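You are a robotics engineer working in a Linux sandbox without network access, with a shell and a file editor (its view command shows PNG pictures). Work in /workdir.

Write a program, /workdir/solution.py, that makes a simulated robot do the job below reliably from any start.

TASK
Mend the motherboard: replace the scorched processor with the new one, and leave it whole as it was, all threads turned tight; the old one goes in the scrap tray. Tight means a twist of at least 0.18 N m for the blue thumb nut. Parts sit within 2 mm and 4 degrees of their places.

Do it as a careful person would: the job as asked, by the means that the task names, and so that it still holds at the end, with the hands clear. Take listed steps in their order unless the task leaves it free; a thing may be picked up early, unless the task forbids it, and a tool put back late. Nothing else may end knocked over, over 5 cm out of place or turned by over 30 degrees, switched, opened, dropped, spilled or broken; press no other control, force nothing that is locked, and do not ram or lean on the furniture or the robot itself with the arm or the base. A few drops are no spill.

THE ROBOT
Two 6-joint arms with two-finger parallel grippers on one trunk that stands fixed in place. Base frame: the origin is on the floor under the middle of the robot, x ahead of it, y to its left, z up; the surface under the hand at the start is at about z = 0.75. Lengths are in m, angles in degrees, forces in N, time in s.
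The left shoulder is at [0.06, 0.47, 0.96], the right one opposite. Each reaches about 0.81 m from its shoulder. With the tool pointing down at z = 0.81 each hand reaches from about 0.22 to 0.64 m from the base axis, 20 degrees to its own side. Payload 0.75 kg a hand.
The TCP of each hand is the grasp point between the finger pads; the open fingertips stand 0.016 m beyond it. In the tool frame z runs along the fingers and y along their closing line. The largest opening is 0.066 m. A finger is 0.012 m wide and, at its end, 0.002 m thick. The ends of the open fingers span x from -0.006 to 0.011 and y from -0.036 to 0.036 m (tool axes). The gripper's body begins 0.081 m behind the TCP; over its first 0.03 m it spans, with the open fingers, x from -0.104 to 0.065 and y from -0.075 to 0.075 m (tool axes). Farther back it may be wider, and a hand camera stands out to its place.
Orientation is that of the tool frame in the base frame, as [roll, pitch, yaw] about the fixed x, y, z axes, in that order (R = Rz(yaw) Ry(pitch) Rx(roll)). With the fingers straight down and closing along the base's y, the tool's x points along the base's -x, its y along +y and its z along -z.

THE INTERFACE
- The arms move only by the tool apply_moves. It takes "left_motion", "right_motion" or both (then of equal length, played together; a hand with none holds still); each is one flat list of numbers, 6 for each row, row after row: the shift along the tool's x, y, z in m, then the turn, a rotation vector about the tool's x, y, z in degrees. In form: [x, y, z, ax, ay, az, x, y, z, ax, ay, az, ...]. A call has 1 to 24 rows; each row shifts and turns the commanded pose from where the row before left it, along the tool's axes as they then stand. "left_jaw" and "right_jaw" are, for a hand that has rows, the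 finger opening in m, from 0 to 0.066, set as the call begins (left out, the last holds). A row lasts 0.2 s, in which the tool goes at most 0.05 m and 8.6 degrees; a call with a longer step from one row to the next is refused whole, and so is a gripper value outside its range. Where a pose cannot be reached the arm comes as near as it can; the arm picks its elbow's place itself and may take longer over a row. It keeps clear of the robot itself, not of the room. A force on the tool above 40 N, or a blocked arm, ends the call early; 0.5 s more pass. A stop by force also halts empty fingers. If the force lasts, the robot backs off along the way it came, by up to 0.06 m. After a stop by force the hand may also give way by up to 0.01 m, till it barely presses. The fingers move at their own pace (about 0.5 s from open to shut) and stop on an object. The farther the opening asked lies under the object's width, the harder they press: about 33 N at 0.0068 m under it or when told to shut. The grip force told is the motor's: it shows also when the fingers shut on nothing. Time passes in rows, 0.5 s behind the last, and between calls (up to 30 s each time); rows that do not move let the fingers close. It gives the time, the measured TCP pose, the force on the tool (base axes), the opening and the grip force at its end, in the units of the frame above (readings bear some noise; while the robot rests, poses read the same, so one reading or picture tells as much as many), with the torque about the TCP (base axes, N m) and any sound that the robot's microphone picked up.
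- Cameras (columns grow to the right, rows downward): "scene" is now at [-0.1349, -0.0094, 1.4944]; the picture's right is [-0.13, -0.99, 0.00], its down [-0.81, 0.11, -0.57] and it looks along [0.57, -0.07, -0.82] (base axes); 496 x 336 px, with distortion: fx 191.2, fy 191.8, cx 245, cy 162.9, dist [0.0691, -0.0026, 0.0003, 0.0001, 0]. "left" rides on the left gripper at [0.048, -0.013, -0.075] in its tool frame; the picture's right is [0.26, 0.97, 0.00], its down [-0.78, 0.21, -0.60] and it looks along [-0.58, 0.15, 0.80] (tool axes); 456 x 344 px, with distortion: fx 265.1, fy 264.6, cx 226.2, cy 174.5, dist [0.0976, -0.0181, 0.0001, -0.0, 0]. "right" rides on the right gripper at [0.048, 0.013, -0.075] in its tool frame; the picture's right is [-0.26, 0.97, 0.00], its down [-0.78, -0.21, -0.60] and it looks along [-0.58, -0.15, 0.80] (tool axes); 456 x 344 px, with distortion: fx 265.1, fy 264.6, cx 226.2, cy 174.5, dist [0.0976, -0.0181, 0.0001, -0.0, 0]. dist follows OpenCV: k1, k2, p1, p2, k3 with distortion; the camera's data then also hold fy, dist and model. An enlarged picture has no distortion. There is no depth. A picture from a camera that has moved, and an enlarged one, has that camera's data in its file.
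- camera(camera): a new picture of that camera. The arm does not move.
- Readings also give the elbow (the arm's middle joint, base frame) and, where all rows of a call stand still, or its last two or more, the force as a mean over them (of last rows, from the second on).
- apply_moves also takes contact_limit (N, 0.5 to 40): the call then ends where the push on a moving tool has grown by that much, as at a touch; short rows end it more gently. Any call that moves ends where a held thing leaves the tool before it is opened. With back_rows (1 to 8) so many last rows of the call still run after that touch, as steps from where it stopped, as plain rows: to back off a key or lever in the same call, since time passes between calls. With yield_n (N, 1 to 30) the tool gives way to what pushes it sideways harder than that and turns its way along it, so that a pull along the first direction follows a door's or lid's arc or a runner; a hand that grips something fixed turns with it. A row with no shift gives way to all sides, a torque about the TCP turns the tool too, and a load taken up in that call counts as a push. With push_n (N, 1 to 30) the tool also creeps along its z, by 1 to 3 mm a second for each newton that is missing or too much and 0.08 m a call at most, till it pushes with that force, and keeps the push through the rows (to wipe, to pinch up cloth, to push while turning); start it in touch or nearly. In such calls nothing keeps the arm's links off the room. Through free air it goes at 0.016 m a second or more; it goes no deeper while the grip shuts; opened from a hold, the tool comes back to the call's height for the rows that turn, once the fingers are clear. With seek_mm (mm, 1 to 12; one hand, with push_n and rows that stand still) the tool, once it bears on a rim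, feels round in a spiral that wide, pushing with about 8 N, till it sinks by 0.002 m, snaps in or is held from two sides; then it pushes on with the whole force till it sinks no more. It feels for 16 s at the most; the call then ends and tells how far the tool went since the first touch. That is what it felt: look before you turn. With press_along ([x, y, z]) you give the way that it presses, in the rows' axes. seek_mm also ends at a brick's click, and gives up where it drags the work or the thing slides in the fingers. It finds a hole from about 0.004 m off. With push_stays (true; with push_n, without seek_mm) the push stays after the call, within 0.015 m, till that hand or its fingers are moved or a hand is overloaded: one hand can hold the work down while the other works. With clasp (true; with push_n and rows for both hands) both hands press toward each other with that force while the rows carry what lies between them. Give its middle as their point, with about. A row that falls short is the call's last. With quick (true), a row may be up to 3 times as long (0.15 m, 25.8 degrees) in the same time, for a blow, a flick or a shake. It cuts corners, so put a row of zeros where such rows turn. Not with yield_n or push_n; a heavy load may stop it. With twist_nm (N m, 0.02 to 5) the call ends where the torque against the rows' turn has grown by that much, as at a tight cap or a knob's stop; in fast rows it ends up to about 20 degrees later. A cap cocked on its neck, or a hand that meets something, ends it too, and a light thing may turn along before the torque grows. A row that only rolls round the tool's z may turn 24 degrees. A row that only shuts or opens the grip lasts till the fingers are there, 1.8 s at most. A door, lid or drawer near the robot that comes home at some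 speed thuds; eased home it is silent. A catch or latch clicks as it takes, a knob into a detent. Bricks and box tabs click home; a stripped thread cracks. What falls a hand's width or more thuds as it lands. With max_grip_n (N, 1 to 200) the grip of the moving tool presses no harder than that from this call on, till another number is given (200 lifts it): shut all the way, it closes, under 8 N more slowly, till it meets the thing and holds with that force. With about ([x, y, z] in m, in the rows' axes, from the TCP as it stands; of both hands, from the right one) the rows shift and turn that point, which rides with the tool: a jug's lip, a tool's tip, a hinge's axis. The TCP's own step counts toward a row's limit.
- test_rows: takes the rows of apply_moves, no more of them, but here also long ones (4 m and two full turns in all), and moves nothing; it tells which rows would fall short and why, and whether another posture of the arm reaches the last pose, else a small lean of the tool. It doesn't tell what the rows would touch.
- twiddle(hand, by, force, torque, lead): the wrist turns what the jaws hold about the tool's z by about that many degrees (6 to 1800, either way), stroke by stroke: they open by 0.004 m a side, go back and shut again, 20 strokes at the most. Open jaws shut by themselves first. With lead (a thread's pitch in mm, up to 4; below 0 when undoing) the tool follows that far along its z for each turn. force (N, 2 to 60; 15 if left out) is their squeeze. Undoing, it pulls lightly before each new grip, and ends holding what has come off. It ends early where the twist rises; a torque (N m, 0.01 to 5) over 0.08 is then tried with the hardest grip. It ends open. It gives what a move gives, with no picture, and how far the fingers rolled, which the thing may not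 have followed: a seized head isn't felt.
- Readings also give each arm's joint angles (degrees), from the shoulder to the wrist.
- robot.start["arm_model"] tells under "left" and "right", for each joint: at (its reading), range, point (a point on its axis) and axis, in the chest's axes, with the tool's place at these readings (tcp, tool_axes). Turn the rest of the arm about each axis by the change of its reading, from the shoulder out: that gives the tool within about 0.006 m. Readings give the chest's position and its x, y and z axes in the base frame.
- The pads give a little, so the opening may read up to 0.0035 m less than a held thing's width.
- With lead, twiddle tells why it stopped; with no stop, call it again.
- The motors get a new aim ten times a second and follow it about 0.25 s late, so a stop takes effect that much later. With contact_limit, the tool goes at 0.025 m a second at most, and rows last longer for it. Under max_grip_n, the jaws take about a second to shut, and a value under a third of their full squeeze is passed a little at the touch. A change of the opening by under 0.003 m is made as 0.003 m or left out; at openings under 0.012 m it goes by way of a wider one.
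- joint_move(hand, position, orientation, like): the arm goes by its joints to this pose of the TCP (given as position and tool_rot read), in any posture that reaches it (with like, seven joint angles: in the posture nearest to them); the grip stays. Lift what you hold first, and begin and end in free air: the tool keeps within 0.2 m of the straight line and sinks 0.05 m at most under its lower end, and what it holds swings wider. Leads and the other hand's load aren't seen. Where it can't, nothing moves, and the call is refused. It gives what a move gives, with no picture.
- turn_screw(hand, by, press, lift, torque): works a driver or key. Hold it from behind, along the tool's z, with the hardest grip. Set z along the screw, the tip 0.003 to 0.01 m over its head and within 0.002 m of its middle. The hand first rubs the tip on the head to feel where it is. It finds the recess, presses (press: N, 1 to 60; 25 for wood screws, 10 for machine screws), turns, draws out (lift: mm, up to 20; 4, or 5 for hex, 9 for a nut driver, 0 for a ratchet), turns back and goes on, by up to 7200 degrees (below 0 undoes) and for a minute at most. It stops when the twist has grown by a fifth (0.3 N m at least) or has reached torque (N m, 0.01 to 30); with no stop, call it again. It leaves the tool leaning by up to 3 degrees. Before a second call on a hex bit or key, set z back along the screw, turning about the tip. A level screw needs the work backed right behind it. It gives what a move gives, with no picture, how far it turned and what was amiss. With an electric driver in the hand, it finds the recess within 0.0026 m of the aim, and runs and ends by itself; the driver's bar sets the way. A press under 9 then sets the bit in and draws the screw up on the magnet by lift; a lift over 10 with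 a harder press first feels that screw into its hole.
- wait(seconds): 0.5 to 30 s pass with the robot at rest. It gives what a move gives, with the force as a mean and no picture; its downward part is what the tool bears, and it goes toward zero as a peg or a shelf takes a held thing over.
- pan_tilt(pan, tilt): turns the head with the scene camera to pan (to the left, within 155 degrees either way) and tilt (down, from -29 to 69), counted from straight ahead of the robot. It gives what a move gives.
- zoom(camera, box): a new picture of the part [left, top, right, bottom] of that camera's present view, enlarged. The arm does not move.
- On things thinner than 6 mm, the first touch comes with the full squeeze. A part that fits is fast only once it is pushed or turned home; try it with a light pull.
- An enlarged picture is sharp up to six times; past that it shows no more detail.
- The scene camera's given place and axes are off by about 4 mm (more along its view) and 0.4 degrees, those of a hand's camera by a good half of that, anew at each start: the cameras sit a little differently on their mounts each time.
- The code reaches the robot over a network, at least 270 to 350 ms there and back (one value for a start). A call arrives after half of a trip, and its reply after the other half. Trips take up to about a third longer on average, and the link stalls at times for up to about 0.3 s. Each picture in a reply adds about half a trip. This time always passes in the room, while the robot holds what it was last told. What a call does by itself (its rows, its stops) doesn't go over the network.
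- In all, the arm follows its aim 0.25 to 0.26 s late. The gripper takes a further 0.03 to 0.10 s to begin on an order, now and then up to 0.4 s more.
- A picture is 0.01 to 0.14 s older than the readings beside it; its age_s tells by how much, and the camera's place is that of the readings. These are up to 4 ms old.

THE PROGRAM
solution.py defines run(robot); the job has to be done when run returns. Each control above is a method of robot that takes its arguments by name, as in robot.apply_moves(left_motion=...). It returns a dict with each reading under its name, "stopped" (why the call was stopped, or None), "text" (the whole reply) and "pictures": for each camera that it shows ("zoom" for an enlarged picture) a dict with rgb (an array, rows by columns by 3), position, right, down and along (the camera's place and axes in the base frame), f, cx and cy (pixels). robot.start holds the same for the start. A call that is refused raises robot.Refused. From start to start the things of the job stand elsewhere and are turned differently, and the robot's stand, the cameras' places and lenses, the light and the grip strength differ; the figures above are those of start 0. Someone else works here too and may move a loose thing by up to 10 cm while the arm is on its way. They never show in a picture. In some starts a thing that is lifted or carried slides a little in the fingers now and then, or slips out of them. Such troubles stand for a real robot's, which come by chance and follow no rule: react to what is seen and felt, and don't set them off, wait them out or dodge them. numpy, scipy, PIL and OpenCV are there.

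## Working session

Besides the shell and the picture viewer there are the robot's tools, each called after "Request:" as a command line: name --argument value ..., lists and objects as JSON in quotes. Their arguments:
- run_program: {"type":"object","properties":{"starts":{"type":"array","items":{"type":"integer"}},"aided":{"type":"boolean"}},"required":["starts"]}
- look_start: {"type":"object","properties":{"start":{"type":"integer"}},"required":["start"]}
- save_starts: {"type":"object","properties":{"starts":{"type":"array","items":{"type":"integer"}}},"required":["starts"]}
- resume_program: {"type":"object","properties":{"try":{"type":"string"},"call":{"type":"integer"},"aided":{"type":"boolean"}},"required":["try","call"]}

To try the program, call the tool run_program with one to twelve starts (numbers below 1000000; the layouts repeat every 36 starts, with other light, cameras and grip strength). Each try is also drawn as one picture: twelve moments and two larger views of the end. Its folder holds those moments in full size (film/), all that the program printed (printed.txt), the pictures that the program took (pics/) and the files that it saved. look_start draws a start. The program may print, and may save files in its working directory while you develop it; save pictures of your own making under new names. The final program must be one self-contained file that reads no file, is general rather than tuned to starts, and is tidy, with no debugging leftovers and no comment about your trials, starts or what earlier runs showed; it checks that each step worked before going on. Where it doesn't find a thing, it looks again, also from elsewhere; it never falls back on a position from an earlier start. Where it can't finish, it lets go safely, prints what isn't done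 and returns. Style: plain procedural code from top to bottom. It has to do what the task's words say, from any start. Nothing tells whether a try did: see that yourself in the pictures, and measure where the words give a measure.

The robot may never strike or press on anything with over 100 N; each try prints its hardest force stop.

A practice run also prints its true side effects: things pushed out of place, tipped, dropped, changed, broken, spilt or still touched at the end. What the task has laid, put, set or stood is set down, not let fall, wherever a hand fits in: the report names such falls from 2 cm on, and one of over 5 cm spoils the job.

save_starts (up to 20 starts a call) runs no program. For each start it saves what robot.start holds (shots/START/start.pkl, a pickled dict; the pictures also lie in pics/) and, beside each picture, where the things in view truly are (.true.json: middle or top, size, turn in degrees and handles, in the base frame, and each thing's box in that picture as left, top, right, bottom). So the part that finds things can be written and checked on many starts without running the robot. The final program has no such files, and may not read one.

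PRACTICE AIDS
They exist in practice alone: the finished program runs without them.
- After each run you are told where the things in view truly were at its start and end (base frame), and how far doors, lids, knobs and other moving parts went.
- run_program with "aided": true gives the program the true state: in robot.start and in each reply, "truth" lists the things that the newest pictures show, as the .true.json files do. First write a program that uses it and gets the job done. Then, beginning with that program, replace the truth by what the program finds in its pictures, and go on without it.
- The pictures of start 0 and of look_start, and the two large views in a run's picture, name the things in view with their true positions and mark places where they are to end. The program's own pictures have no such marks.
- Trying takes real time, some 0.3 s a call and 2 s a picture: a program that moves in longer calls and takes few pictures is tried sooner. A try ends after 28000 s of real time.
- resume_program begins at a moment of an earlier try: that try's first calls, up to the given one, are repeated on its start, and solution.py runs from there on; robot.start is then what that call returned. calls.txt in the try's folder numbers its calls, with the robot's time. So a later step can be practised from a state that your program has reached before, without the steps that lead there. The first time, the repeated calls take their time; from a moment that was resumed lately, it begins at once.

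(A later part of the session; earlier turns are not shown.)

```bash
cd /workdir; ls; wc -l src/*.py; cat src/a_base.py src/b_board.py
```

```text
X.pkl
Xf.pkl
__pycache__
build.py
geo.py
kin.py
layouts.pkl
lib.py
mont.py
obs.pkl
pics
plot.py
reach.py
runs
shots
solution.py
src
start0
summ.py
t1.py
t10.py
t11.py
t12.py
t13.py
t14.py
t2.py
t3.py
t4.py
t5.py
t6.py
t7.py
t8.py
t9.py
views.pkl
vis.py
vw.py
  215 src/a_base.py
  161 src/b_board.py
  285 src/c_arm.py
   43 src/d_things.py
   66 src/f_nuts.py
   43 src/z_dev.py
  813 total
"""Replace the scorched processor of a motherboard.

The joint readings are too rough for this work, so each hand finds its true pose from the
speckled print of the circuit board, which the head camera photographs first.
Poses are 4x4 matrices; lengths are in m and angles in rad.
"""
import cv2
import numpy as np
from numpy.linalg import inv, norm
from scipy.optimize import least_squares
from scipy.spatial.transform import Rotation

DEG = np.pi / 180
TABLE_Z = 0.75

# The board's frame: origin under the socket, x along the studs, y toward the ports.
PCB_Z = 0.7686
PCB = (-0.1, 0.1, -0.095, 0.085, PCB_Z, PCB_Z)
SCREWS = np.array([[x, y, PCB_Z + 0.0009] for x in (-0.09, 0.09) for y in (-0.085, 0.075)])
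LABEL = np.array([-0.06, -0.08, PCB_Z])
STUD_X = 0.066
STUD_TOP = 0.794
NUT_TOP = 0.801
FITTINGS = [(-0.069, 0.069, -0.068, -0.052, PCB_Z, 0.772), (-0.05, 0.046, 0.042, 0.064, PCB_Z, 0.778),
            (-0.067, 0.071, 0.066, 0.081, PCB_Z, 0.779), (-0.03, 0.03, -0.026, 0.026, PCB_Z, 0.778)]
COOLER = [(-0.03, 0.03, -0.027, 0.027, 0.779, 0.814), (-0.077, 0.077, -0.012, 0.012, 0.783, 0.786),
          (-0.077, -0.055, -0.011, 0.011, 0.786, NUT_TOP), (0.055, 0.077, -0.011, 0.011, 0.786, NUT_TOP)]

# "Tool" poses have the tool's axes, but their origin lies midway between the ends of the fingers.
TIPS = np.array([[1, 0, 0, 0.0044], [0, 1, 0, 0], [0, 0, 1, 0.016], [0, 0, 0, 1.0]])
REAL_JOINTS = [0, 1, 3, 4, 5, 6]


# ---------------------------------------------------------------- geometry

def pose(shift=(0, 0, 0), turn=(0, 0, 0)):
    T = np.eye(4)
    T[:3, :3] = cv2.Rodrigues(np.array(turn, float))[0]
    T[:3, 3] = shift
    return T


def level(position, yaw):
    return pose(position, (0, 0, yaw))


def raised(T, height):
    return pose((0, 0, height)) @ T


def transform(T, points):
    return np.asarray(points, float) @ T[:3, :3].T + T[:3, 3]


def turn_of(T):
    return Rotation.from_matrix(T[:3, :3]).as_rotvec()


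def yaw_of(T):
    return np.arctan2(T[1, 0] - T[0, 1], T[0, 0] + T[1, 1])


def tilt_of(T):
    return np.arccos(np.clip(T[2, 2], -1, 1))


def wrap(angle):
    return (angle + np.pi) % (2 * np.pi) - np.pi


def gap(A, B):
    """Shift and turn, in the outer axes, that lead from pose A to pose B."""
    return np.r_[B[:3, 3] - A[:3, 3], turn_of(B[:3, :3] @ A[:3, :3].T)]


def nudged(T, step):
    """The inverse of gap: nudged(A, gap(A, B)) is B."""
    U = pose(turn=step[3:]) @ T
    U[:3, 3] = T[:3, 3] + step[:3]
    return U


def hand_down(point, heading, lean=0.0):
    """Tool pose with its camera looking along heading and its fingers leaning out that way."""
    return level(point, heading) @ pose(turn=(0, np.pi - lean, 0))


def heading_of(T):
    return np.arctan2(-T[0, 1], T[1, 1])


# ---------------------------------------------------------------- pictures

def stated_pose(pic):
    T = pose(pic["position"])
    T[:3, :3] = Rotation.from_matrix(np.column_stack([pic["right"], pic["down"], pic["along"]])).as_matrix()
    return T


def project(pic, cam, points):
    Q = transform(inv(cam), points)
    z = np.maximum(Q[..., 2], 1e-3)
    x, y = Q[..., 0] / z, Q[..., 1] / z
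    k = pic.get("dist", np.zeros(5))
    r2 = np.minimum(x * x + y * y, 2.0)
    s = 1 + k[0] * r2 + k[1] * r2 * r2
    u = x * s + 2 * k[2] * x * y + k[3] * (r2 + 2 * x * x)
    v = y * s + 2 * k[3] * x * y + k[2] * (r2 + 2 * y * y)
    return np.stack([pic["cx"] + pic["f"] * u, pic["cy"] + pic.get("fy", pic["f"]) * v], -1)


def rays(pic, cam, pixels):
    K = np.array([[pic["f"], 0, pic["cx"]], [0, pic.get("fy", pic["f"]), pic["cy"]], [0, 0, 1.0]])
    dist = np.asarray(pic.get("dist", np.zeros(5)), float)
    n = cv2.undistortPoints(np.array(pixels, float).reshape(-1, 1, 2), K, dist).reshape(-1, 2)
    return np.column_stack([n, np.ones(len(n))]) @ cam[:3, :3].T


def on_plane(pic, cam, pixels, z):
    d = rays(pic, cam, pixels)
    return cam[:3, 3] + d * ((z - cam[2, 3]) / d[:, 2])[:, None]


def sample(image, pixels):
    pixels = pixels.astype(np.float32)
    return cv2.remap(image, pixels[..., 0], pixels[..., 1], cv2.INTER_LINEAR)


def from_above(pic, cam, image, middle, half, step):
    """The image as it lies on the level square round `middle`; columns follow x and rows y."""
    g = np.arange(-half, half + step / 2, step)
    x, y = np.meshgrid(g, g)
    return sample(image, project(pic, cam, np.stack([x, y, 0 * x], -1) + middle))


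def grey(pic):
    return pic["rgb"].astype(np.float32) @ np.float32([0.3, 0.59, 0.11])


def peak(scores):
    """Sub-pixel place and height of the best score; height 0 if it lies on the border."""
    _, best, _, (x, y) = cv2.minMaxLoc(scores)
    if not (0 < x < scores.shape[1] - 1 and 0 < y < scores.shape[0] - 1):
        return np.array([x, y], float), 0.0
    a, b, c = np.array([scores[y, x - 1:x + 2], scores[y - 1:y + 2, x]]).T
    return np.array([x, y]) + 0.5 * (a - c) / np.minimum(a - 2 * b + c, -1e-9), best


def box_points(box, grow=0.0):
    return np.array([[x, y, z] for x in np.linspace(box[0] - grow, box[1] + grow, 5)
                     for y in (box[2] - grow, box[3] + grow) for z in box[4:]])


def hull_mask(pic, cam, solids):
    mask = np.zeros(pic["rgb"].shape[:2], np.uint8)
    for points in solids:
        pixels = np.clip(project(pic, cam, points), -5000, 5000).round().astype(np.int32)
        cv2.fillConvexPoly(mask, cv2.convexHull(pixels), 1)
    return mask


def blobs(mask, least):
    """Pixels (column, row) of each patch of the mask that has at least so many, largest first."""
    count, labels, stats, _ = cv2.connectedComponentsWithStats(mask.astype(np.uint8))
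    order = sorted(range(1, count), key=lambda i: -stats[i, 4])
    return [np.argwhere(labels == i)[:, ::-1] for i in order if stats[i, 4] >= least]


def solve_pose(residuals, start, prior, spread):
    """The pose near `start` with the least residuals, held to `prior` within the six spreads."""
    def cost(step):
        T = nudged(start, step)
        return np.r_[residuals(T), gap(prior, T) / spread]
    fit = least_squares(cost, np.zeros(6), loss="soft_l1", x_scale=[1e-3] * 3 + [1e-2] * 3, max_nfev=25)
    return nudged(start, fit.x)


def blueness(pic):
    """Above 0 on the blue of the thumb nuts."""
    r, g, b = cv2.split(cv2.GaussianBlur(pic["rgb"].astype(np.float32), (0, 0), 0.7))
    return (b - 0.5 * (r + g)) / (b + 60) - 0.29


def polyline(corners, spacing, trim=0.0):
    """Points along a chain of corners, with its direction at each."""
    points, directions = [], []
    for a, b in zip(np.asarray(corners, float)[:-1], np.asarray(corners, float)[1:]):
        length = norm(b - a)
        for s in np.linspace(trim, length - trim, max(2, round(length / spacing))):
            points.append(a + (b - a) * s / length)
            directions.append((b - a) / length)
    return np.array(points), np.array(directions)


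def edge_normals(pic, cam, points, directions, outward):
    """Pixels of edge points, and the edge's normals there, pointing out of the thing."""
    pixels = project(pic, cam, points)
    normals = (project(pic, cam, points + 1e-4 * directions) - pixels)[:, ::-1] * [1, -1]
    side = np.sign(((project(pic, cam, points + 1e-4 * outward) - pixels) * normals).sum(1))
    return pixels, normals * (side / np.maximum(norm(normals, axis=1), 1e-12))[:, None]


def find_edges(image, pixels, normals, reach):
    """Along each normal, the pixel at which the image falls most steeply, and how steeply."""
    steps = np.arange(-reach - 1.5, reach + 1.6, 0.5)
    line = pixels[:, None] + steps[:, None] * normals[:, None]
    profile = sum(sample(image, line + s * normals[:, None, ::-1] * [1, -1]) for s in (-1, 0, 1)) / 3
    fall = profile[:, :-4] - profile[:, 4:]
    steps, rows = steps[2:-2], np.arange(len(pixels))
    best = (fall * (1 - 0.3 * (steps / (reach + 1)) ** 2))[:, 1:-1].argmax(1) + 1
    a, b, c = (fall[rows, best + k] for k in (-1, 0, 1))
    offset = steps[best] + np.clip(0.25 * (a - c) / np.minimum(a - 2 * b + c, -1e-9), -0.5, 0.5)
    found = pixels + offset[:, None] * normals
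    inside = ((found > 4) & (found < np.array(image.shape[1::-1]) - 5)).all(1)
    return found, b * inside


# ---------------------------------------------------------------- the board as a landmark

MAP_STEP, MAP_HALF = 0.0005, 0.13
MATCH_STAGES = [(28, 44, 2.2, 5.0), (16, 8, 1.2, 2.0), (12, 4, 1.0, 1.2)]


def scene_zoom(world, points):
    """An enlarged head picture that holds all the points."""
    pixels = project(world["overview"], world["eye"], points)
    height, width = world["overview"]["rgb"].shape[:2]
    box = np.clip([*pixels.min(0), *pixels.max(0)], 0, [width, height] * 2)
    return world["robot"].zoom(camera="scene", box=box.tolist())["pictures"]["zoom"]


def find_blue(pic, cam, z):
    """Middles of the nut-sized blue things whose middle is at height z."""
    found = []
    for pixels in blobs(cv2.morphologyEx(np.uint8(blueness(pic) > 0), cv2.MORPH_OPEN, np.ones((3, 3))), 12):
        middle = on_plane(pic, cam, pixels.mean(0), z)[0]
        if 0.00028 < len(pixels) * (transform(inv(cam), middle)[2] / pic["f"]) ** 2 < 0.0011:
            found.append(middle)
    return found


def board_from_nuts(pic, cam):
    nuts = find_blue(pic, cam, NUT_TOP - 0.0075)
    pairs = [(a, b) for a in nuts for b in nuts if abs(norm(a - b) - 2 * STUD_X) < 0.008]
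    boards = [level([*(a + b)[:2] / 2, 0], np.arctan2(*(b - a)[1::-1])) for a, b in pairs]
    return max(boards, default=None,
               key=lambda B: from_above(pic, inv(B) @ cam, grey(pic), LABEL, 0.005, 0.001).mean()
               - from_above(pic, inv(B) @ cam, grey(pic), LABEL * [-0.5, 1, 1], 0.005, 0.001).mean())


def view_from_screws(pic, cam):
    """The head camera's pose in the board's frame, refined on the four corner screws."""
    step = 0.00025
    radius = np.hypot(*np.mgrid[-16:17, -16:17]) * step
    ring = cv2.GaussianBlur(np.float32((radius > 0.0013) & (radius < 0.0028)), (0, 0), 1.5)
    seen = []
    for screw in SCREWS:
        patch = from_above(pic, cam, grey(pic), screw, 40 * step, step)
        place, score = peak(cv2.matchTemplate(patch, ring, cv2.TM_CCOEFF_NORMED))
        if score < 0.4:
            return None
        seen.append(project(pic, cam, screw + [*(place - 24) * step, 0]))
    cam = solve_pose(lambda T: (project(pic, T, SCREWS) - seen).ravel() / 0.15,
                     cam, cam, [0.05, 0.05, 0.005, 0.007, 0.007, 0.05])
    return cam if np.abs(project(pic, cam, SCREWS) - seen).max() < 0.8 else None


def speck_map(world, view, cam):
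    """The small bright marks of the board seen from above, and where they are in plain view."""
    pic = view["pic"]
    hidden = view["hidden"] | hull_mask(pic, cam, [box_points(box, 0.001) for box in world["raised"]])
    layers = np.dstack([cv2.GaussianBlur(grey(pic), (0, 0), 0.6), np.float32(1 - hidden)])
    top, free = cv2.split(from_above(pic, cam, layers, (0, 0, PCB_Z), MAP_HALF, MAP_STEP))
    return cv2.morphologyEx(top, cv2.MORPH_TOPHAT, np.ones((9, 9))) * (free > 0.99), free > 0.99


def match_specks(world, view, cam, size, reach, blur):
    """Points of the board's print and the pixels at which this view shows them."""
    known, known_free = world["specks"]
    seen, seen_free = speck_map(world, view, cam)
    free = known_free & seen_free
    known, seen = (cv2.GaussianBlur(m * (free | (reach > 20)), (0, 0), blur) for m in (known, seen))
    zero, span, wide = round(MAP_HALF / MAP_STEP), np.arange(-size, size + 1), size + reach
    points, shifts = [], []
    for i in range(zero - 180 + size, zero + 161 - size, size * 2 // 3):
        for j in range(zero - 190 + size, zero + 191 - size, size * 2 // 3):
            window = np.s_[i - size:i + size + 1, j - size:j + size + 1]
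            patch = known[window]
            if free[window].mean() < 0.5 or patch.std() < 2.5:
                continue
            area = seen[i - wide:i + wide + 1, j - wide:j + wide + 1]
            place, score = peak(cv2.matchTemplate(area, patch, cv2.TM_CCOEFF_NORMED))
            if score > (0.4 if reach > 20 else 0.65):
                w = np.maximum(patch - patch.mean(), 0) ** 2
                middle = np.array([j + w.sum(0) @ span / w.sum(), i + w.sum(1) @ span / w.sum()])
                points.append([*(middle - zero) * MAP_STEP, PCB_Z])
                shifts.append([*(place - reach) * MAP_STEP, 0])
    points, shifts = np.reshape(points, (-1, 3)), np.reshape(shifts, (-1, 3))
    return points, project(view["pic"], cam, points + shifts)


def match_board(world, view, cam, guess, spread, stages):
    """The camera's pose in the board's frame, and how many patches of the print agree with it."""
    pic = view["pic"]
    for size, reach, blur, tolerance in stages:
        points, pixels = match_specks(world, view, cam, size, reach, blur)
        if len(points) < 4:
            return cam, 0
        now = project(pic, cam, points)
        slopes = np.stack([(project(pic, nudged(cam, s / 100), points) - now) * 100 for s in np.diag(spread)], -1)
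        picks = np.random.default_rng(0).integers(len(points), size=(300, 4))
        picks[:100, 1:] = picks[:100, :1]
        A, b = slopes[picks].reshape(300, 8, 6), (pixels - now)[picks].reshape(300, 8, 1)
        At = A.transpose(0, 2, 1)
        tries = np.linalg.solve(At @ A + tolerance * np.eye(6), At @ b)[..., 0]
        agree = norm(np.einsum("nij,kj->kni", slopes, tries) - (pixels - now), axis=2) < tolerance
        good = agree[np.argmax(agree.sum(1) - 0.2 * (tries ** 2).sum(1))]
        if good.sum() < 3:
            return cam, 0
        cam = solve_pose(lambda T: (project(pic, T, points[good]) - pixels[good]).ravel() / (0.6 * tolerance),
                         cam, guess, spread)
    return cam, good.sum() * (good.mean() > 0.6)


def camera_from_board(world, view, search):
    """A hand camera's true pose, or None; with search, the view's own may be several degrees off."""
    guess = inv(world["board"]) @ view["cam"]
    spread = [0.01] * 3 + [3 * DEG] * 3 if search else [0.003] * 3 + [0.3 * DEG, 0.3 * DEG, DEG]
    tries = [(guess, MATCH_STAGES[1:]), (guess, MATCH_STAGES)]
    if search:
        tries += [(nudged(guess, [0, 0, 0, 0.08 * np.cos(a), 0.08 * np.sin(a), 0]), MATCH_STAGES)
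                  for a in np.arange(6) * np.pi / 3]
    for start, stages in tries:
        cam, count = match_board(world, view, start, guess, spread, stages)
        if count >= 8 and norm(gap(start, cam) * [1, 1, 1, 0.1, 0.1, 0.1]) > 0.002:
            cam, count = match_board(world, view, cam, guess, spread, MATCH_STAGES[1:])
        view["count"] = count  # trace(
        if count >= (70 if search else 20):
            return world["board"] @ cam
    return None


def map_board(world):
    """Photograph the board from the head, update its place and add what shows to the map of its print."""
    view = dict(pic=scene_zoom(world, transform(world["board"], box_points(PCB, 0.004))), hidden=0)
    cam = view_from_screws(view["pic"], inv(world["board"]) @ world["eye"])
    keep(None, dict(view, cam=cam))
    if cam is None:
        return False
    seen, free = speck_map(world, view, cam)
    if "specks" in world:
        known, known_free = world["specks"]
        world["specks"] = np.where(known_free, known, seen), known_free | free
        moved = world["eye"] @ inv(cam)
        middle = on_plane(view["pic"], world["eye"], project(view["pic"], cam, (0, 0, PCB_Z)), PCB_Z)[0]
        world["board"] = level(middle * [1, 1, 0], yaw_of(moved))
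    else:
        world.update(eye=world["board"] @ cam, specks=(seen, free))
    return True


def find_board(world):
    robot = world["robot"]
    world["raised"] = FITTINGS + COOLER
    for pan, tilt in ((0, 52), (0, 46), (20, 52), (-20, 52)):
        robot.pan_tilt(pan=pan, tilt=tilt)
        robot.wait(seconds=0.5)
        world["overview"] = robot.camera(camera="scene")["pictures"]["scene"]
        eye = world["eye"] = stated_pose(world["overview"])
        area = transform(level((0, 0, 0), pan * DEG), box_points((0.22, 0.7, -0.45, 0.45, TABLE_Z, TABLE_Z)))
        board = board_from_nuts(scene_zoom(world, area), eye)
        if board is not None:
            world["board"] = board_from_nuts(scene_zoom(world, transform(board, box_points(PCB))), eye)
            if world["board"] is not None and map_board(world):
                return
    raise RuntimeError("the motherboard was not found")
```

```bash
cd /workdir; cat src/c_arm.py src/d_things.py src/f_nuts.py src/z_dev.py; cat solution.py; cat build.py; cat vw.py
```

```text
# ---------------------------------------------------------------- the arms

# How far each joint stays beyond its command after it has turned backward or forward: first guess and bounds.
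LAG = np.radians([[0.18, 2.1, 0.8, 0.1, 0.12, 0.12], [-0.15, 0.45, 0.15, -0.08, -0.12, -0.12]])
LAG_PLAY = np.radians([0.2, 0.9, 0.3, 0.25, 0.3, 0.3])
LAG_GAIN = np.array([0.4, 0.6, 0.15, 0.3, 0.3, 0.4])
PLUMB = -1.18 * DEG  # the lean that puts the wrist right over the fingertips
CARRY_Z = 0.84


def new_arm(world, name):
    start = world["robot"].start
    model, chest = start["arm_model"][name], np.array(start["chest position"])
    home = pose(chest + model["tcp"])
    home[:3, :3] = Rotation.from_matrix(np.transpose(model["tool_axes"])).as_matrix()
    axes = np.array(model["axis"])[REAL_JOINTS]
    arm = dict(name=name, robot=world["robot"], home=home @ TIPS, axes=axes / norm(axes, axis=1)[:, None],
               pivots=np.array(model["point"])[REAL_JOINTS] + chest,
               home_joints=np.radians(model["at"])[REAL_JOINTS], limits=np.radians(model["range"])[REAL_JOINTS],
               error=(np.zeros(6), 0.0), lag=LAG.copy())
    take_readings(arm, start)
    arm["aim"] = arm["read"]
    return arm


def take_readings(arm, reply):
    name = arm["name"]
    arm["read"] = pose(reply[name + "_position"],
                       Rotation.from_euler("xyz", reply[name + "_tool_rot"], degrees=True).as_rotvec()) @ TIPS
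    joints = np.radians(reply[name + "_joint angles"])[REAL_JOINTS]
    T, J = forward(arm, joints)
    noise = np.diag([0.03] * 3 + [2.0] * 3)
    arm["joints"] = joints + J.T @ np.linalg.solve(J @ J.T + noise, gap(T, arm["read"]))
    arm["opening"] = reply[name + "_grip_width"]
    arm["reply"] = reply


def forward(arm, joints):
    """The tool's pose and the Jacobian at these joint angles."""
    T, axes, pivots = np.eye(4), [], []
    for axis, pivot, angle in zip(arm["axes"], arm["pivots"], joints - arm["home_joints"]):
        axes.append(T[:3, :3] @ axis)
        pivots.append(transform(T, pivot))
        turn = pose(turn=axis * angle)
        turn[:3, 3] = pivot - turn[:3, :3] @ pivot
        T = T @ turn
    T = T @ arm["home"]
    return T, np.vstack([np.cross(axes, T[:3, 3] - pivots).T, np.transpose(axes)])


def joints_for(arm, T, joints):
    """The joint angles, near the given ones, that bring the tool to T."""
    for _ in range(12):
        now, J = forward(arm, joints)
        step = J.T @ np.linalg.solve(J @ J.T + 1e-5 * np.eye(6), gap(now, T))
        joints = joints + np.clip(step, -0.3, 0.3)
        if norm(step) < 1e-4:
            break
    return joints


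def bearing(arm, point):
    away = np.asarray(point)[:2] - arm["pivots"][1, :2]
    return np.arctan2(away[1], away[0])


def stretch(arm, T):
    """Distance from shoulder to wrist with the tool at T."""
    wrist = transform(inv(arm["home"]), arm["pivots"][4])
    return norm(transform(T, wrist) - arm["pivots"][1])


def joint_move(arm, T):
    angles = Rotation.from_matrix(T[:3, :3]).as_euler("xyz", degrees=True)
    reply = arm["robot"].joint_move(hand=arm["name"], position=(T @ inv(TIPS))[:3, 3].tolist(),
                                    orientation=angles.tolist())
    take_readings(arm, reply)
    arm["aim"] = arm["read"] if reply["stopped"] else T


def misreading(arm, point):
    """What has to be added to a reading near this point to give the true tool pose."""
    error, where = arm["error"]
    swing = level((0, 0, 0), bearing(arm, point) - where)
    return np.r_[error[:3], swing[:3, :3] @ error[3:]]


def tool(arm):
    return nudged(arm["read"], misreading(arm, arm["read"][:3, 3]))


def as_read(arm, T):
    return nudged(T, -misreading(arm, T[:3, 3]))


def send(arm, aims, jaw=None, **options):
    """Command the poses in turn; returns why the arm stopped early, or None."""
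    name = arm["name"]
    for first in range(0, len(aims), 24):
        rows = []
        for aim in aims[first:first + 24]:
            step = TIPS @ inv(arm["aim"]) @ aim @ inv(TIPS)
            rows += [*step[:3, 3], *turn_of(step) / DEG]
            arm["aim"] = aim
        if jaw is not None:
            options[name + "_jaw"] = float(jaw)
        take_readings(arm, arm["robot"].apply_moves(**{name + "_motion": [float(x) for x in rows]}, **options))
        if arm["reply"]["stopped"]:
            arm["aim"] = arm["read"]
            return arm["reply"]["stopped"]
    return None


def line_to(start, end, stride=0.03, swing=7 * DEG):
    way = gap(start, end)
    count = int(max(norm(way[:3]) / stride, norm(way[3:]) / swing)) + 1
    return [nudged(start, way * (k + 1) / count) for k in range(count)]


def set_jaw(arm, opening, rows=3, **options):
    return send(arm, [arm["aim"]] * rows, jaw=opening, **options)


def travel(arm, target):
    """Go through free air to a true pose, turning the way that the wrist's stops allow."""
    ends = [arm["aim"], raised(as_read(arm, target), 0.01)]
    rolls = [wrap(heading_of(T) - bearing(arm, T[:3, 3])) for T in ends]
    tilts = [pose(T[:3, 3]) @ inv(level(T[:3, 3], heading_of(T))) @ T for T in ends]
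    way, path = gap(*tilts), []
    sweep = abs(rolls[1] - rolls[0]) + abs(bearing(arm, ends[1][:3, 3]) - bearing(arm, ends[0][:3, 3]))
    count = int(max(norm(way[:3]) / 0.03, (sweep + norm(way[3:])) / (6.5 * DEG))) + 1
    for share in np.arange(1, count + 1) / count:
        T = nudged(tilts[0], way * share)
        path.append(nudged(T, [0, 0, 0, 0, 0, bearing(arm, T[:3, 3]) + rolls[0] + share * (rolls[1] - rolls[0])]))
    return send(arm, path)


def drive(arm, goals, free=True, **options):
    """Lead the joints through the goals, each commanded ahead by its friction, and let them rest at the last."""
    lag, way, commands = arm["lag"], np.zeros(6), []
    for last, goal in zip([arm["joints"]] + goals, goals):
        way = np.where(np.abs(goal - last) > 0.02 * DEG, np.sign(goal - last), way)
        commands.append(goal - lag.mean(0) + way * (lag[0] - lag[1]) / 2)
    commands += [commands[-1]] * 2 + [goals[-1] - lag.mean(0)]
    aims = [arm["aim"]]
    for joints in commands:
        aims += line_to(aims[-1], forward(arm, joints)[0], 0.04, (24 if "quick" in options else 8.3) * DEG)
    stopped = send(arm, aims[1:], **options)
    if free and not stopped:
        lag = lag + LAG_GAIN * np.array([way < 0, way > 0]) * (arm["joints"] - goals[-1])
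        arm["lag"] = np.clip(lag, LAG - LAG_PLAY, LAG + LAG_PLAY)
    return stopped


def follow(arm, path, **options):
    goals = [arm["joints"]]
    for T in path:
        goals.append(joints_for(arm, as_read(arm, T), goals[-1]))
    return drive(arm, goals[1:], **options)


def fine_step(arm, target):
    """The turn of shoulder and wrist that gives the target's place and heading; the tool tilts a little."""
    step = np.zeros(6)
    J = forward(arm, arm["joints"])[1]
    step[[1, 3, 4, 5]] = np.linalg.solve(J[[0, 1, 2, 5]][:, [1, 3, 4, 5]], gap(tool(arm), target)[[0, 1, 2, 5]])
    return step


def steer(arm, target, within=0.001, rounds=4):
    """Bring the tool to a near target; the wrist makes the finest shifts."""
    for _ in range(rounds):
        miss = gap(tool(arm), target)
        if (np.abs(miss) > [0.003, 0.003, 0.005, DEG, DEG, 3 * DEG]).any():
            follow(arm, line_to(tool(arm), target, 0.008))
        else:
            step = fine_step(arm, target)
            step[1] *= abs(miss[2]) > max(within, 0.0012)
            if norm(step * [0, 1, 0, 0.21, 0.21, 0.06]) < within:
                return
            drive(arm, [arm["joints"] + step])
        trace("steer", gap(tool(arm), target), fine_step(arm, target)[3:] * 210, arm["reply"]["time_s"])


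def dip(arm, depth):
    """The turn of the shoulder that lowers the tool so far; against a stop, each mm gives about 0.6 N."""
    return np.eye(6)[1] * -depth / forward(arm, arm["joints"])[1][2, 1]


def probe(arm, depth):
    """Try gently to go down (or up) so far, without pushing sideways; returns how far the tool went."""
    height = arm["read"][2, 3]
    drive(arm, [arm["joints"] + dip(arm, depth * share) for share in (0.5, 1)], free=False)
    trace("probe %.1f -> %.1f" % (depth * 1e3, (height - arm["read"][2, 3]) * 1e3), tool(arm)[:3, 3] * 1e3)
    return height - arm["read"][2, 3]


def touch_down(arm):
    return any(probe(arm, 0.005) < 0.0012 for _ in range(8))


def rise(arm, height=CARRY_Z):
    start = tool(arm)
    low = raised(start, 0.012)
    high = raised(start, max(height - start[2, 3], 0.02))
    return follow(arm, line_to(start, low, 0.004) + line_to(low, high, 0.015))


def strain(arm, T):
    """How awkward a pose is: the elbow should stay bent, the tool upright and the wrist off its stop."""
    roll = abs(wrap(heading_of(T) - bearing(arm, T[:3, 3])))
    return ((max(stretch(arm, as_read(arm, T)) - 0.57, 0) / 0.005) ** 2 + ((np.pi - tilt_of(T)) / (4 * DEG)) ** 2
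            + roll + 1000 * (roll > 160 * DEG))


def best_lean(arm, point, heading):
    return min((hand_down(point, heading, lean) for lean in np.arange(-24, 25, 2) * DEG),
               key=lambda T: strain(arm, T))


def park(arm):
    home = hand_down((0.25, 0.55 * np.sign(arm["pivots"][1, 1]), 1.03), 0)
    if norm(gap(tool(arm), home)[:3]) > 0.04:
        travel(arm, home)


def finger_edges(opening):
    """Points on the fingers' outlines as the hand camera sees them, their directions and outsides."""
    parts = []
    for s in (-1, 1):
        far, near = (np.array([x, s * opening / 2, 0]) for x in (-0.00485, 0.00485))
        back = near + [0, s * 0.0023, 0]
        for a, b, out in ((far, near, (0, -s, 0)), (far, far + [-0.0105, s * 0.0029, -0.03], (0, -s, 0)),
                          (back, back + [0.0061, s * 0.0127, -0.03], (1, 0, 0))):
            points, directions = polyline([a, b], norm(b - a) / 12, 0.001)
            parts.append(np.hstack([points, directions, np.tile(out, (len(points), 1))]))
    return np.split(np.vstack(parts), 3, axis=1)


def finger_solids(opening, grow=0.0):
    return [np.array([[x + np.sign(x) * grow, s * (opening / 2 + y), z]
                      for xs, ys, z in (((-0.005, 0.005), (-grow, 0.0023 + grow), grow),
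                                        ((-0.023, 0.017), (0.004 - grow, 0.027 + grow), -0.058))
                      for x in xs for y in ys]) for s in (-1, 1)]


def calibrate_camera(arm):
    """Find where the hand camera sits on the gripper from the outlines of the fingers."""
    views = []
    for opening in (0.04, 0.066):
        set_jaw(arm, opening)
        pic = arm["robot"].camera(camera=arm["name"])["pictures"][arm["name"]]
        views.append((pic, finger_edges(arm["opening"])))
    mount = stated = inv(arm["read"]) @ stated_pose(pic)
    for reach in (30, 14, 5, 2):
        matches = []
        for pic, (points, directions, outward) in views:
            pixels, normals = edge_normals(pic, mount, points, directions, outward)
            found, strength = find_edges(-np.log(grey(pic) + 20), pixels, normals, reach)
            good = strength > 0.2
            matches.append((pic, points[good], found[good], normals[good]))

        def misses(T):
            return np.concatenate([((project(p, T, x) - u) * n).sum(1) for p, x, u, n in matches]) / 0.3

        mount = solve_pose(misses, mount, stated, [0.004] * 3 + [0.2 * DEG] * 3)
    arm["mount"], arm["stated"] = mount, stated
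    return (np.abs(misses(mount)) < 2).sum() > 115


def look(world, arm, search=False):
    """A hand picture and the camera's pose; tells whether the board was seen well enough to fix it."""
    pic = arm["robot"].camera(camera=arm["name"])["pictures"][arm["name"]]
    view = dict(pic=pic, cam=tool(arm) @ arm["mount"],
                hidden=hull_mask(pic, arm["mount"], finger_solids(arm["opening"], 0.0006)))
    cam = camera_from_board(world, view, search)
    view["fixed"] = cam is not None
    if view["fixed"]:
        trace("look", view["count"], gap(tool(arm), cam @ inv(arm["mount"])))
        arm["error"] = gap(arm["read"], cam @ inv(arm["mount"])), bearing(arm, arm["read"][:3, 3])
        view["cam"] = cam
    keep(arm, view, world)
    return view


# ---------------------------------------------------------------- the parts in pictures

NUT_RADIUS, NUT_HEIGHT, NUT_COLLAR, NUT_BORE = 0.0123, 0.015, 0.004, 0.0033


def circle(radius, middle, count):
    """Points of a level circle, its direction at each, and the way out."""
    angles = np.arange(count) * 2 * np.pi / count
    out = np.column_stack([np.cos(angles), np.sin(angles), np.zeros(count)])
    return np.stack([radius * out + middle, np.cross((0, 0, 1), out), out], 1)


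def nut_edges(pic, eye):
    """Pairs of an image and edges across which it falls, for a nut seen from `eye` (in its frame)."""
    top, foot = circle(NUT_RADIUS, (0, 0, NUT_HEIGHT), 60), circle(NUT_RADIUS, (0, 0, NUT_COLLAR), 60)
    near = ((eye - top[:, 0]) * top[:, 2]).sum(1) > 0
    return [(pic["rgb"] @ np.float32([-0.5, -0.5, 1]) / 70, np.vstack([top[~near], foot[near]])),
            (-np.log(pic["rgb"][..., 2] + np.float32(20)), circle(NUT_BORE, (0, 0, NUT_HEIGHT), 20))]


def fit_part(view, edges_of, guess, spread, reaches=(8, 4, 2)):
    """The pose near the guess at which the part's edges match the picture, and the share that match."""
    pic, cam, T = view["pic"], view["cam"], guess
    for reach in reaches:
        matches, count, local = [], 0, inv(T) @ cam
        for image, edges in edges_of(pic, local[:3, 3]):
            pixels, normals = edge_normals(pic, local, *edges.transpose(1, 0, 2))
            found, strength = find_edges(image, pixels, normals, reach)
            free = sample(np.float32(1 - view["hidden"]), found[None])[0] > 0.99
            count += free.sum()
            matches.append(np.hstack([edges[:, 0], found, normals])[free & (strength > 0.12)])
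        points, found, normals = np.split(np.vstack(matches), [3, 5], axis=1)
        if len(points) < 12:
            return guess, 0.0

        def misses(U):
            return ((project(pic, inv(U) @ cam, points) - found) * normals).sum(1) / 0.4

        T = solve_pose(misses, T, guess, spread)
    view.setdefault("drawn", []).append((project(pic, inv(T) @ cam, points), found))  # trace(
    return T, (np.abs(misses(T)) < 2.5).sum() / max(count, 30)


# ---------------------------------------------------------------- the thumb nuts

NUT_SEAT, NUT_GRASP, NUT_OPEN, PITCH = 0.786, 0.004, 0.033, 0.001


def stroke_plan(arm, point):
    """The lean for turning a nut at this point, and how far to either side the hand can then turn."""
    plans = []
    for lean in [PLUMB, *np.arange(4, 27, 2) * DEG]:
        turns = np.arange(0, 151, 5) * DEG
        far = [max(stretch(arm, as_read(arm, hand_down(point, bearing(arm, point) + s * turn, lean)))
                   for s in (-1, 1)) > 0.589 for turn in turns]
        plans.append((lean, max(turns[~np.array(far)], default=0.0)))
    return max(plans, key=lambda plan: plan[1] - 1.5 * plan[0])


def swing(arm, axis, angle, climb=0.0, press=0.0, step=20 * DEG, **options):
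    """Turn the hand about the upright through `axis`; returns how far it turned."""
    start, before = tool(arm), wrap(heading_of(tool(arm)) - bearing(arm, axis))
    count, goals = int(abs(angle) / step) + 1, [arm["joints"]]
    for share in np.arange(1, count + 1) / count:
        T = level(axis + [0, 0, climb * share], angle * share) @ pose(-axis) @ start
        goals.append(joints_for(arm, as_read(arm, T), goals[-1]))
    if step > 8 * DEG:
        options["quick"] = True
    drive(arm, [q + dip(arm, press) for q in goals[1:]], free=False, **options)
    return wrap(heading_of(tool(arm)) - bearing(arm, axis)) - before


def see_nut(world, arm, guess, reaches=(10, 4, 2), tilt=0.05):
    view = look(world, arm)
    T, share = fit_part(view, nut_edges, guess, [0.004] * 3 + [tilt, tilt, 0.01], reaches)
    trace("nut", share, inv(world["board"]) @ T, "in hand", (inv(tool(arm)) @ T)[:3, 3] * 1e3)
    return T if share > 0.7 else None


def unscrew(world, arm, side):
    nut = world["board"] @ pose((side * STUD_X, 0, NUT_SEAT))
    lean, half = stroke_plan(arm, nut[:3, 3] + [0, 0, 0.008])
    ahead, step = bearing(arm, nut[:3, 3]), (20 if lean == PLUMB else 7) * DEG
    trace("unscrew", arm["name"], lean / DEG, half / DEG)
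    travel(arm, hand_down([*nut[:2, 3], CARRY_Z], ahead, lean))
    set_jaw(arm, NUT_OPEN, 1)
    look(world, arm)
    steer(arm, hand_down([*nut[:2, 3], NUT_TOP + 0.008], ahead, lean), 0.002)
    swing(arm, nut[:3, 3], -half, step=step)
    total = 0
    while total < 9 * 2 * np.pi:
        nut = see_nut(world, arm, level(nut[:3, 3], 0))
        grasp = hand_down(nut[:3, 3] + [0, 0, NUT_GRASP], ahead - half, lean)
        if tool(arm)[2, 3] > nut[2, 3] + NUT_HEIGHT:
            steer(arm, raised(grasp, NUT_HEIGHT), 0.0015)
        steer(arm, grasp, 0.0012)
        set_jaw(arm, 0)
        st(arm, world["board"], "shut")  # trace(
        total += swing(arm, nut[:3, 3], 2 * half, PITCH * half / np.pi, step=step)
        st(arm, world["board"], "turned %.0f" % (total / DEG))  # trace(
        if probe(arm, -0.007) < -0.002:
            rise(arm)
            return nut
        probe(arm, 0)
        set_jaw(arm, NUT_OPEN, 2)
        swing(arm, nut[:3, 3], -2 * half, step=step)
        st(arm, world["board"], "back")  # trace(


import pickle, os
np.set_printoptions(precision=2, suppress=True, linewidth=200)
KEPT = []
def fmt(x):
    if isinstance(x, np.ndarray) and x.shape == (6,):
        return "[%.1f %.1f %.1f|%.1f %.1f %.1f]" % (*x[:3] * 1e3, *x[3:] / DEG)
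    if isinstance(x, np.ndarray) and x.shape == (4, 4):
        return "<%.1f %.1f %.1f yaw %.1f tilt %.1f>" % (*x[:3, 3] * 1e3, yaw_of(x) / DEG, tilt_of(x) / DEG)
    if isinstance(x, float):
        return "%.4g" % x
    return str(x)
def trace(*a):
    with open("trace.txt", "a") as f:
        print(*map(fmt, a), file=f)
def keep(arm, view, world=None):
    os.makedirs("views", exist_ok=True)
    n = len(KEPT); KEPT.append(0)
    extra = {k: arm.get(k) for k in ("name", "mount", "opening", "read", "joints", "grip")} if arm else {}
    if world: extra.update(board=world["board"], raised=world["raised"])
    pickle.dump({**view, **extra}, open("views/%03d.pkl" % n, "wb"))
    trace("view", n, arm and arm["reply"]["time_s"], view.get("fixed"))
def save_state(world, name="state.pkl"):
    strip = lambda d: {k: v for k, v in d.items() if k != "robot"}
    w = strip(world); w["arms"] = [strip(a) for a in world["arms"]]
    pickle.dump(w, open(name, "wb"))
def load_state(robot, name):
    w = pickle.load(open(name, "rb")); w["robot"] = robot
    for a in w["arms"]: a["robot"] = robot
    return w
def truth(world, *names):
    r = world["robot"].camera(camera="scene")
    for t in r.get("truth", []):
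        if any(n in t["name"] for n in names): trace("   truth", t["name"], t.get("centre"), t.get("yaw"), t.get("tilt"))
def brief(r):
    return " | ".join(l for l in r["text"].split("\n") if not any(k in l for k in ("elbow", "chest", "head pan", "joint angles")))
def st(a,B,tag=''):
    r=a['reply'];n=a['name']
    trace('  ',tag,'t',r['time_s'],(inv(B)@tool(a))[:3,3]*1e3,'aim-read',(inv(B)[:3,:3]@(a['aim']-a['read'])[:3,3])*1e3,'roll %.0f'%(a['joints'][5]/DEG),'F',r[n+'_ft_force'],r[n+'_ft_torque'],r[n+'_grip_width'],r[n+'_grip_force'],r['stopped'] or '',*[l for l in r['text'].split('\n') if 'sound' in l or 'hear' in l])
def zoom(a,box=(150,100,320,250)):
    pic=a['robot'].zoom(camera=a['name'],box=list(box))['pictures']['zoom']
    v=dict(pic=pic,cam=tool(a)@a['mount']@inv(a['stated'])@inv(a['read'])@stated_pose(pic),hidden=np.zeros(pic['rgb'].shape[:2],np.uint8));keep(a,v);return v
import sys;sys.path.insert(0,'/workdir')
from lib import *
def run(robot):
    world=dict(robot=robot)
    arms=world['arms']=[new_arm(world,n) for n in('left','right')]
    for a,s in zip(arms,(1,-1)):
        travel(a,hand_down((0.33,0.4*s,0.93),0));trace(calibrate_camera(a),gap(a['stated'],a['mount']))
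        park(a)
    find_board(world)
    B=world['board'];a=arms[0];h=yaw_of(B)+np.pi/2
    travel(a,hand_down(B[:3,3]+[0,0,.88],bearing(a,B[:3,3])));look(world,a,True);look(world,a)
    for side,spot in((-1,(0.29,0.42,0.762)),(1,(0.28,0.33,0.762))):
        unscrew(world,a,side)
        see_nut(world,a,tool(a)@inv(hand_down((0,0,NUT_GRASP),0)))
        save_state(world,'nut%d.pkl'%side);trace('SAVED',a['reply']['time_s'])
        T=hand_down(spot,bearing(a,spot))
        travel(a,raised(T,.06));steer(a,T,.003);touch_down(a);probe(a,0);set_jaw(a,NUT_OPEN);see_nut(world,a,tool(a)@inv(hand_down((0,0,NUT_GRASP),0)));rise(a)
        truth(world,'nut','board')
    save_state(world)
import glob,sys
s=''.join(open(f).read() for f in sorted(glob.glob('/workdir/src/*.py')))
open('/workdir/lib.py','w').write(s)
import sys,pickle,mont,cv2,numpy as np
def draw(v,sc,label='',marks=True,crop=None):
    im=np.ascontiguousarray(v['pic']['rgb'][:,:,::-1]);im=cv2.resize(im,None,fx=sc,fy=sc,interpolation=cv2.INTER_CUBIC if sc>1 else cv2.INTER_AREA)
    if marks:
        for p,f in v.get('drawn',[]):
            for q,c in((f,(0,255,0)),(p,(0,0,255))):
                for x in q: cv2.circle(im,tuple(int(round(t)) for t in np.clip((x+.5)*sc-.5,-1e4,1e4)),0 if sc<1.6 else 1,c,-1)
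    if crop: im=np.ascontiguousarray(im[int(crop[1]*sc):int(crop[3]*sc),int(crop[0]*sc):int(crop[2]*sc)])
    cv2.putText(im,label,(3,12),0,0.45,(0,255,0),1);return im
if __name__=='__main__':
    d=sys.argv[1];cols=int(sys.argv[2]);sc=float(sys.argv[3]);out=[];crop=None;marks=True
    for n in sys.argv[4:]:
        if ',' in n: crop=[int(x) for x in n.split(',')];continue
        if n=='n': marks=False;continue
        out.append(draw(pickle.load(open(f'runs/{d}/views/{int(n):03d}.pkl','rb')),sc,n,marks,crop))
    mont.mont(out,'pics/m1.png',cols,1)
```

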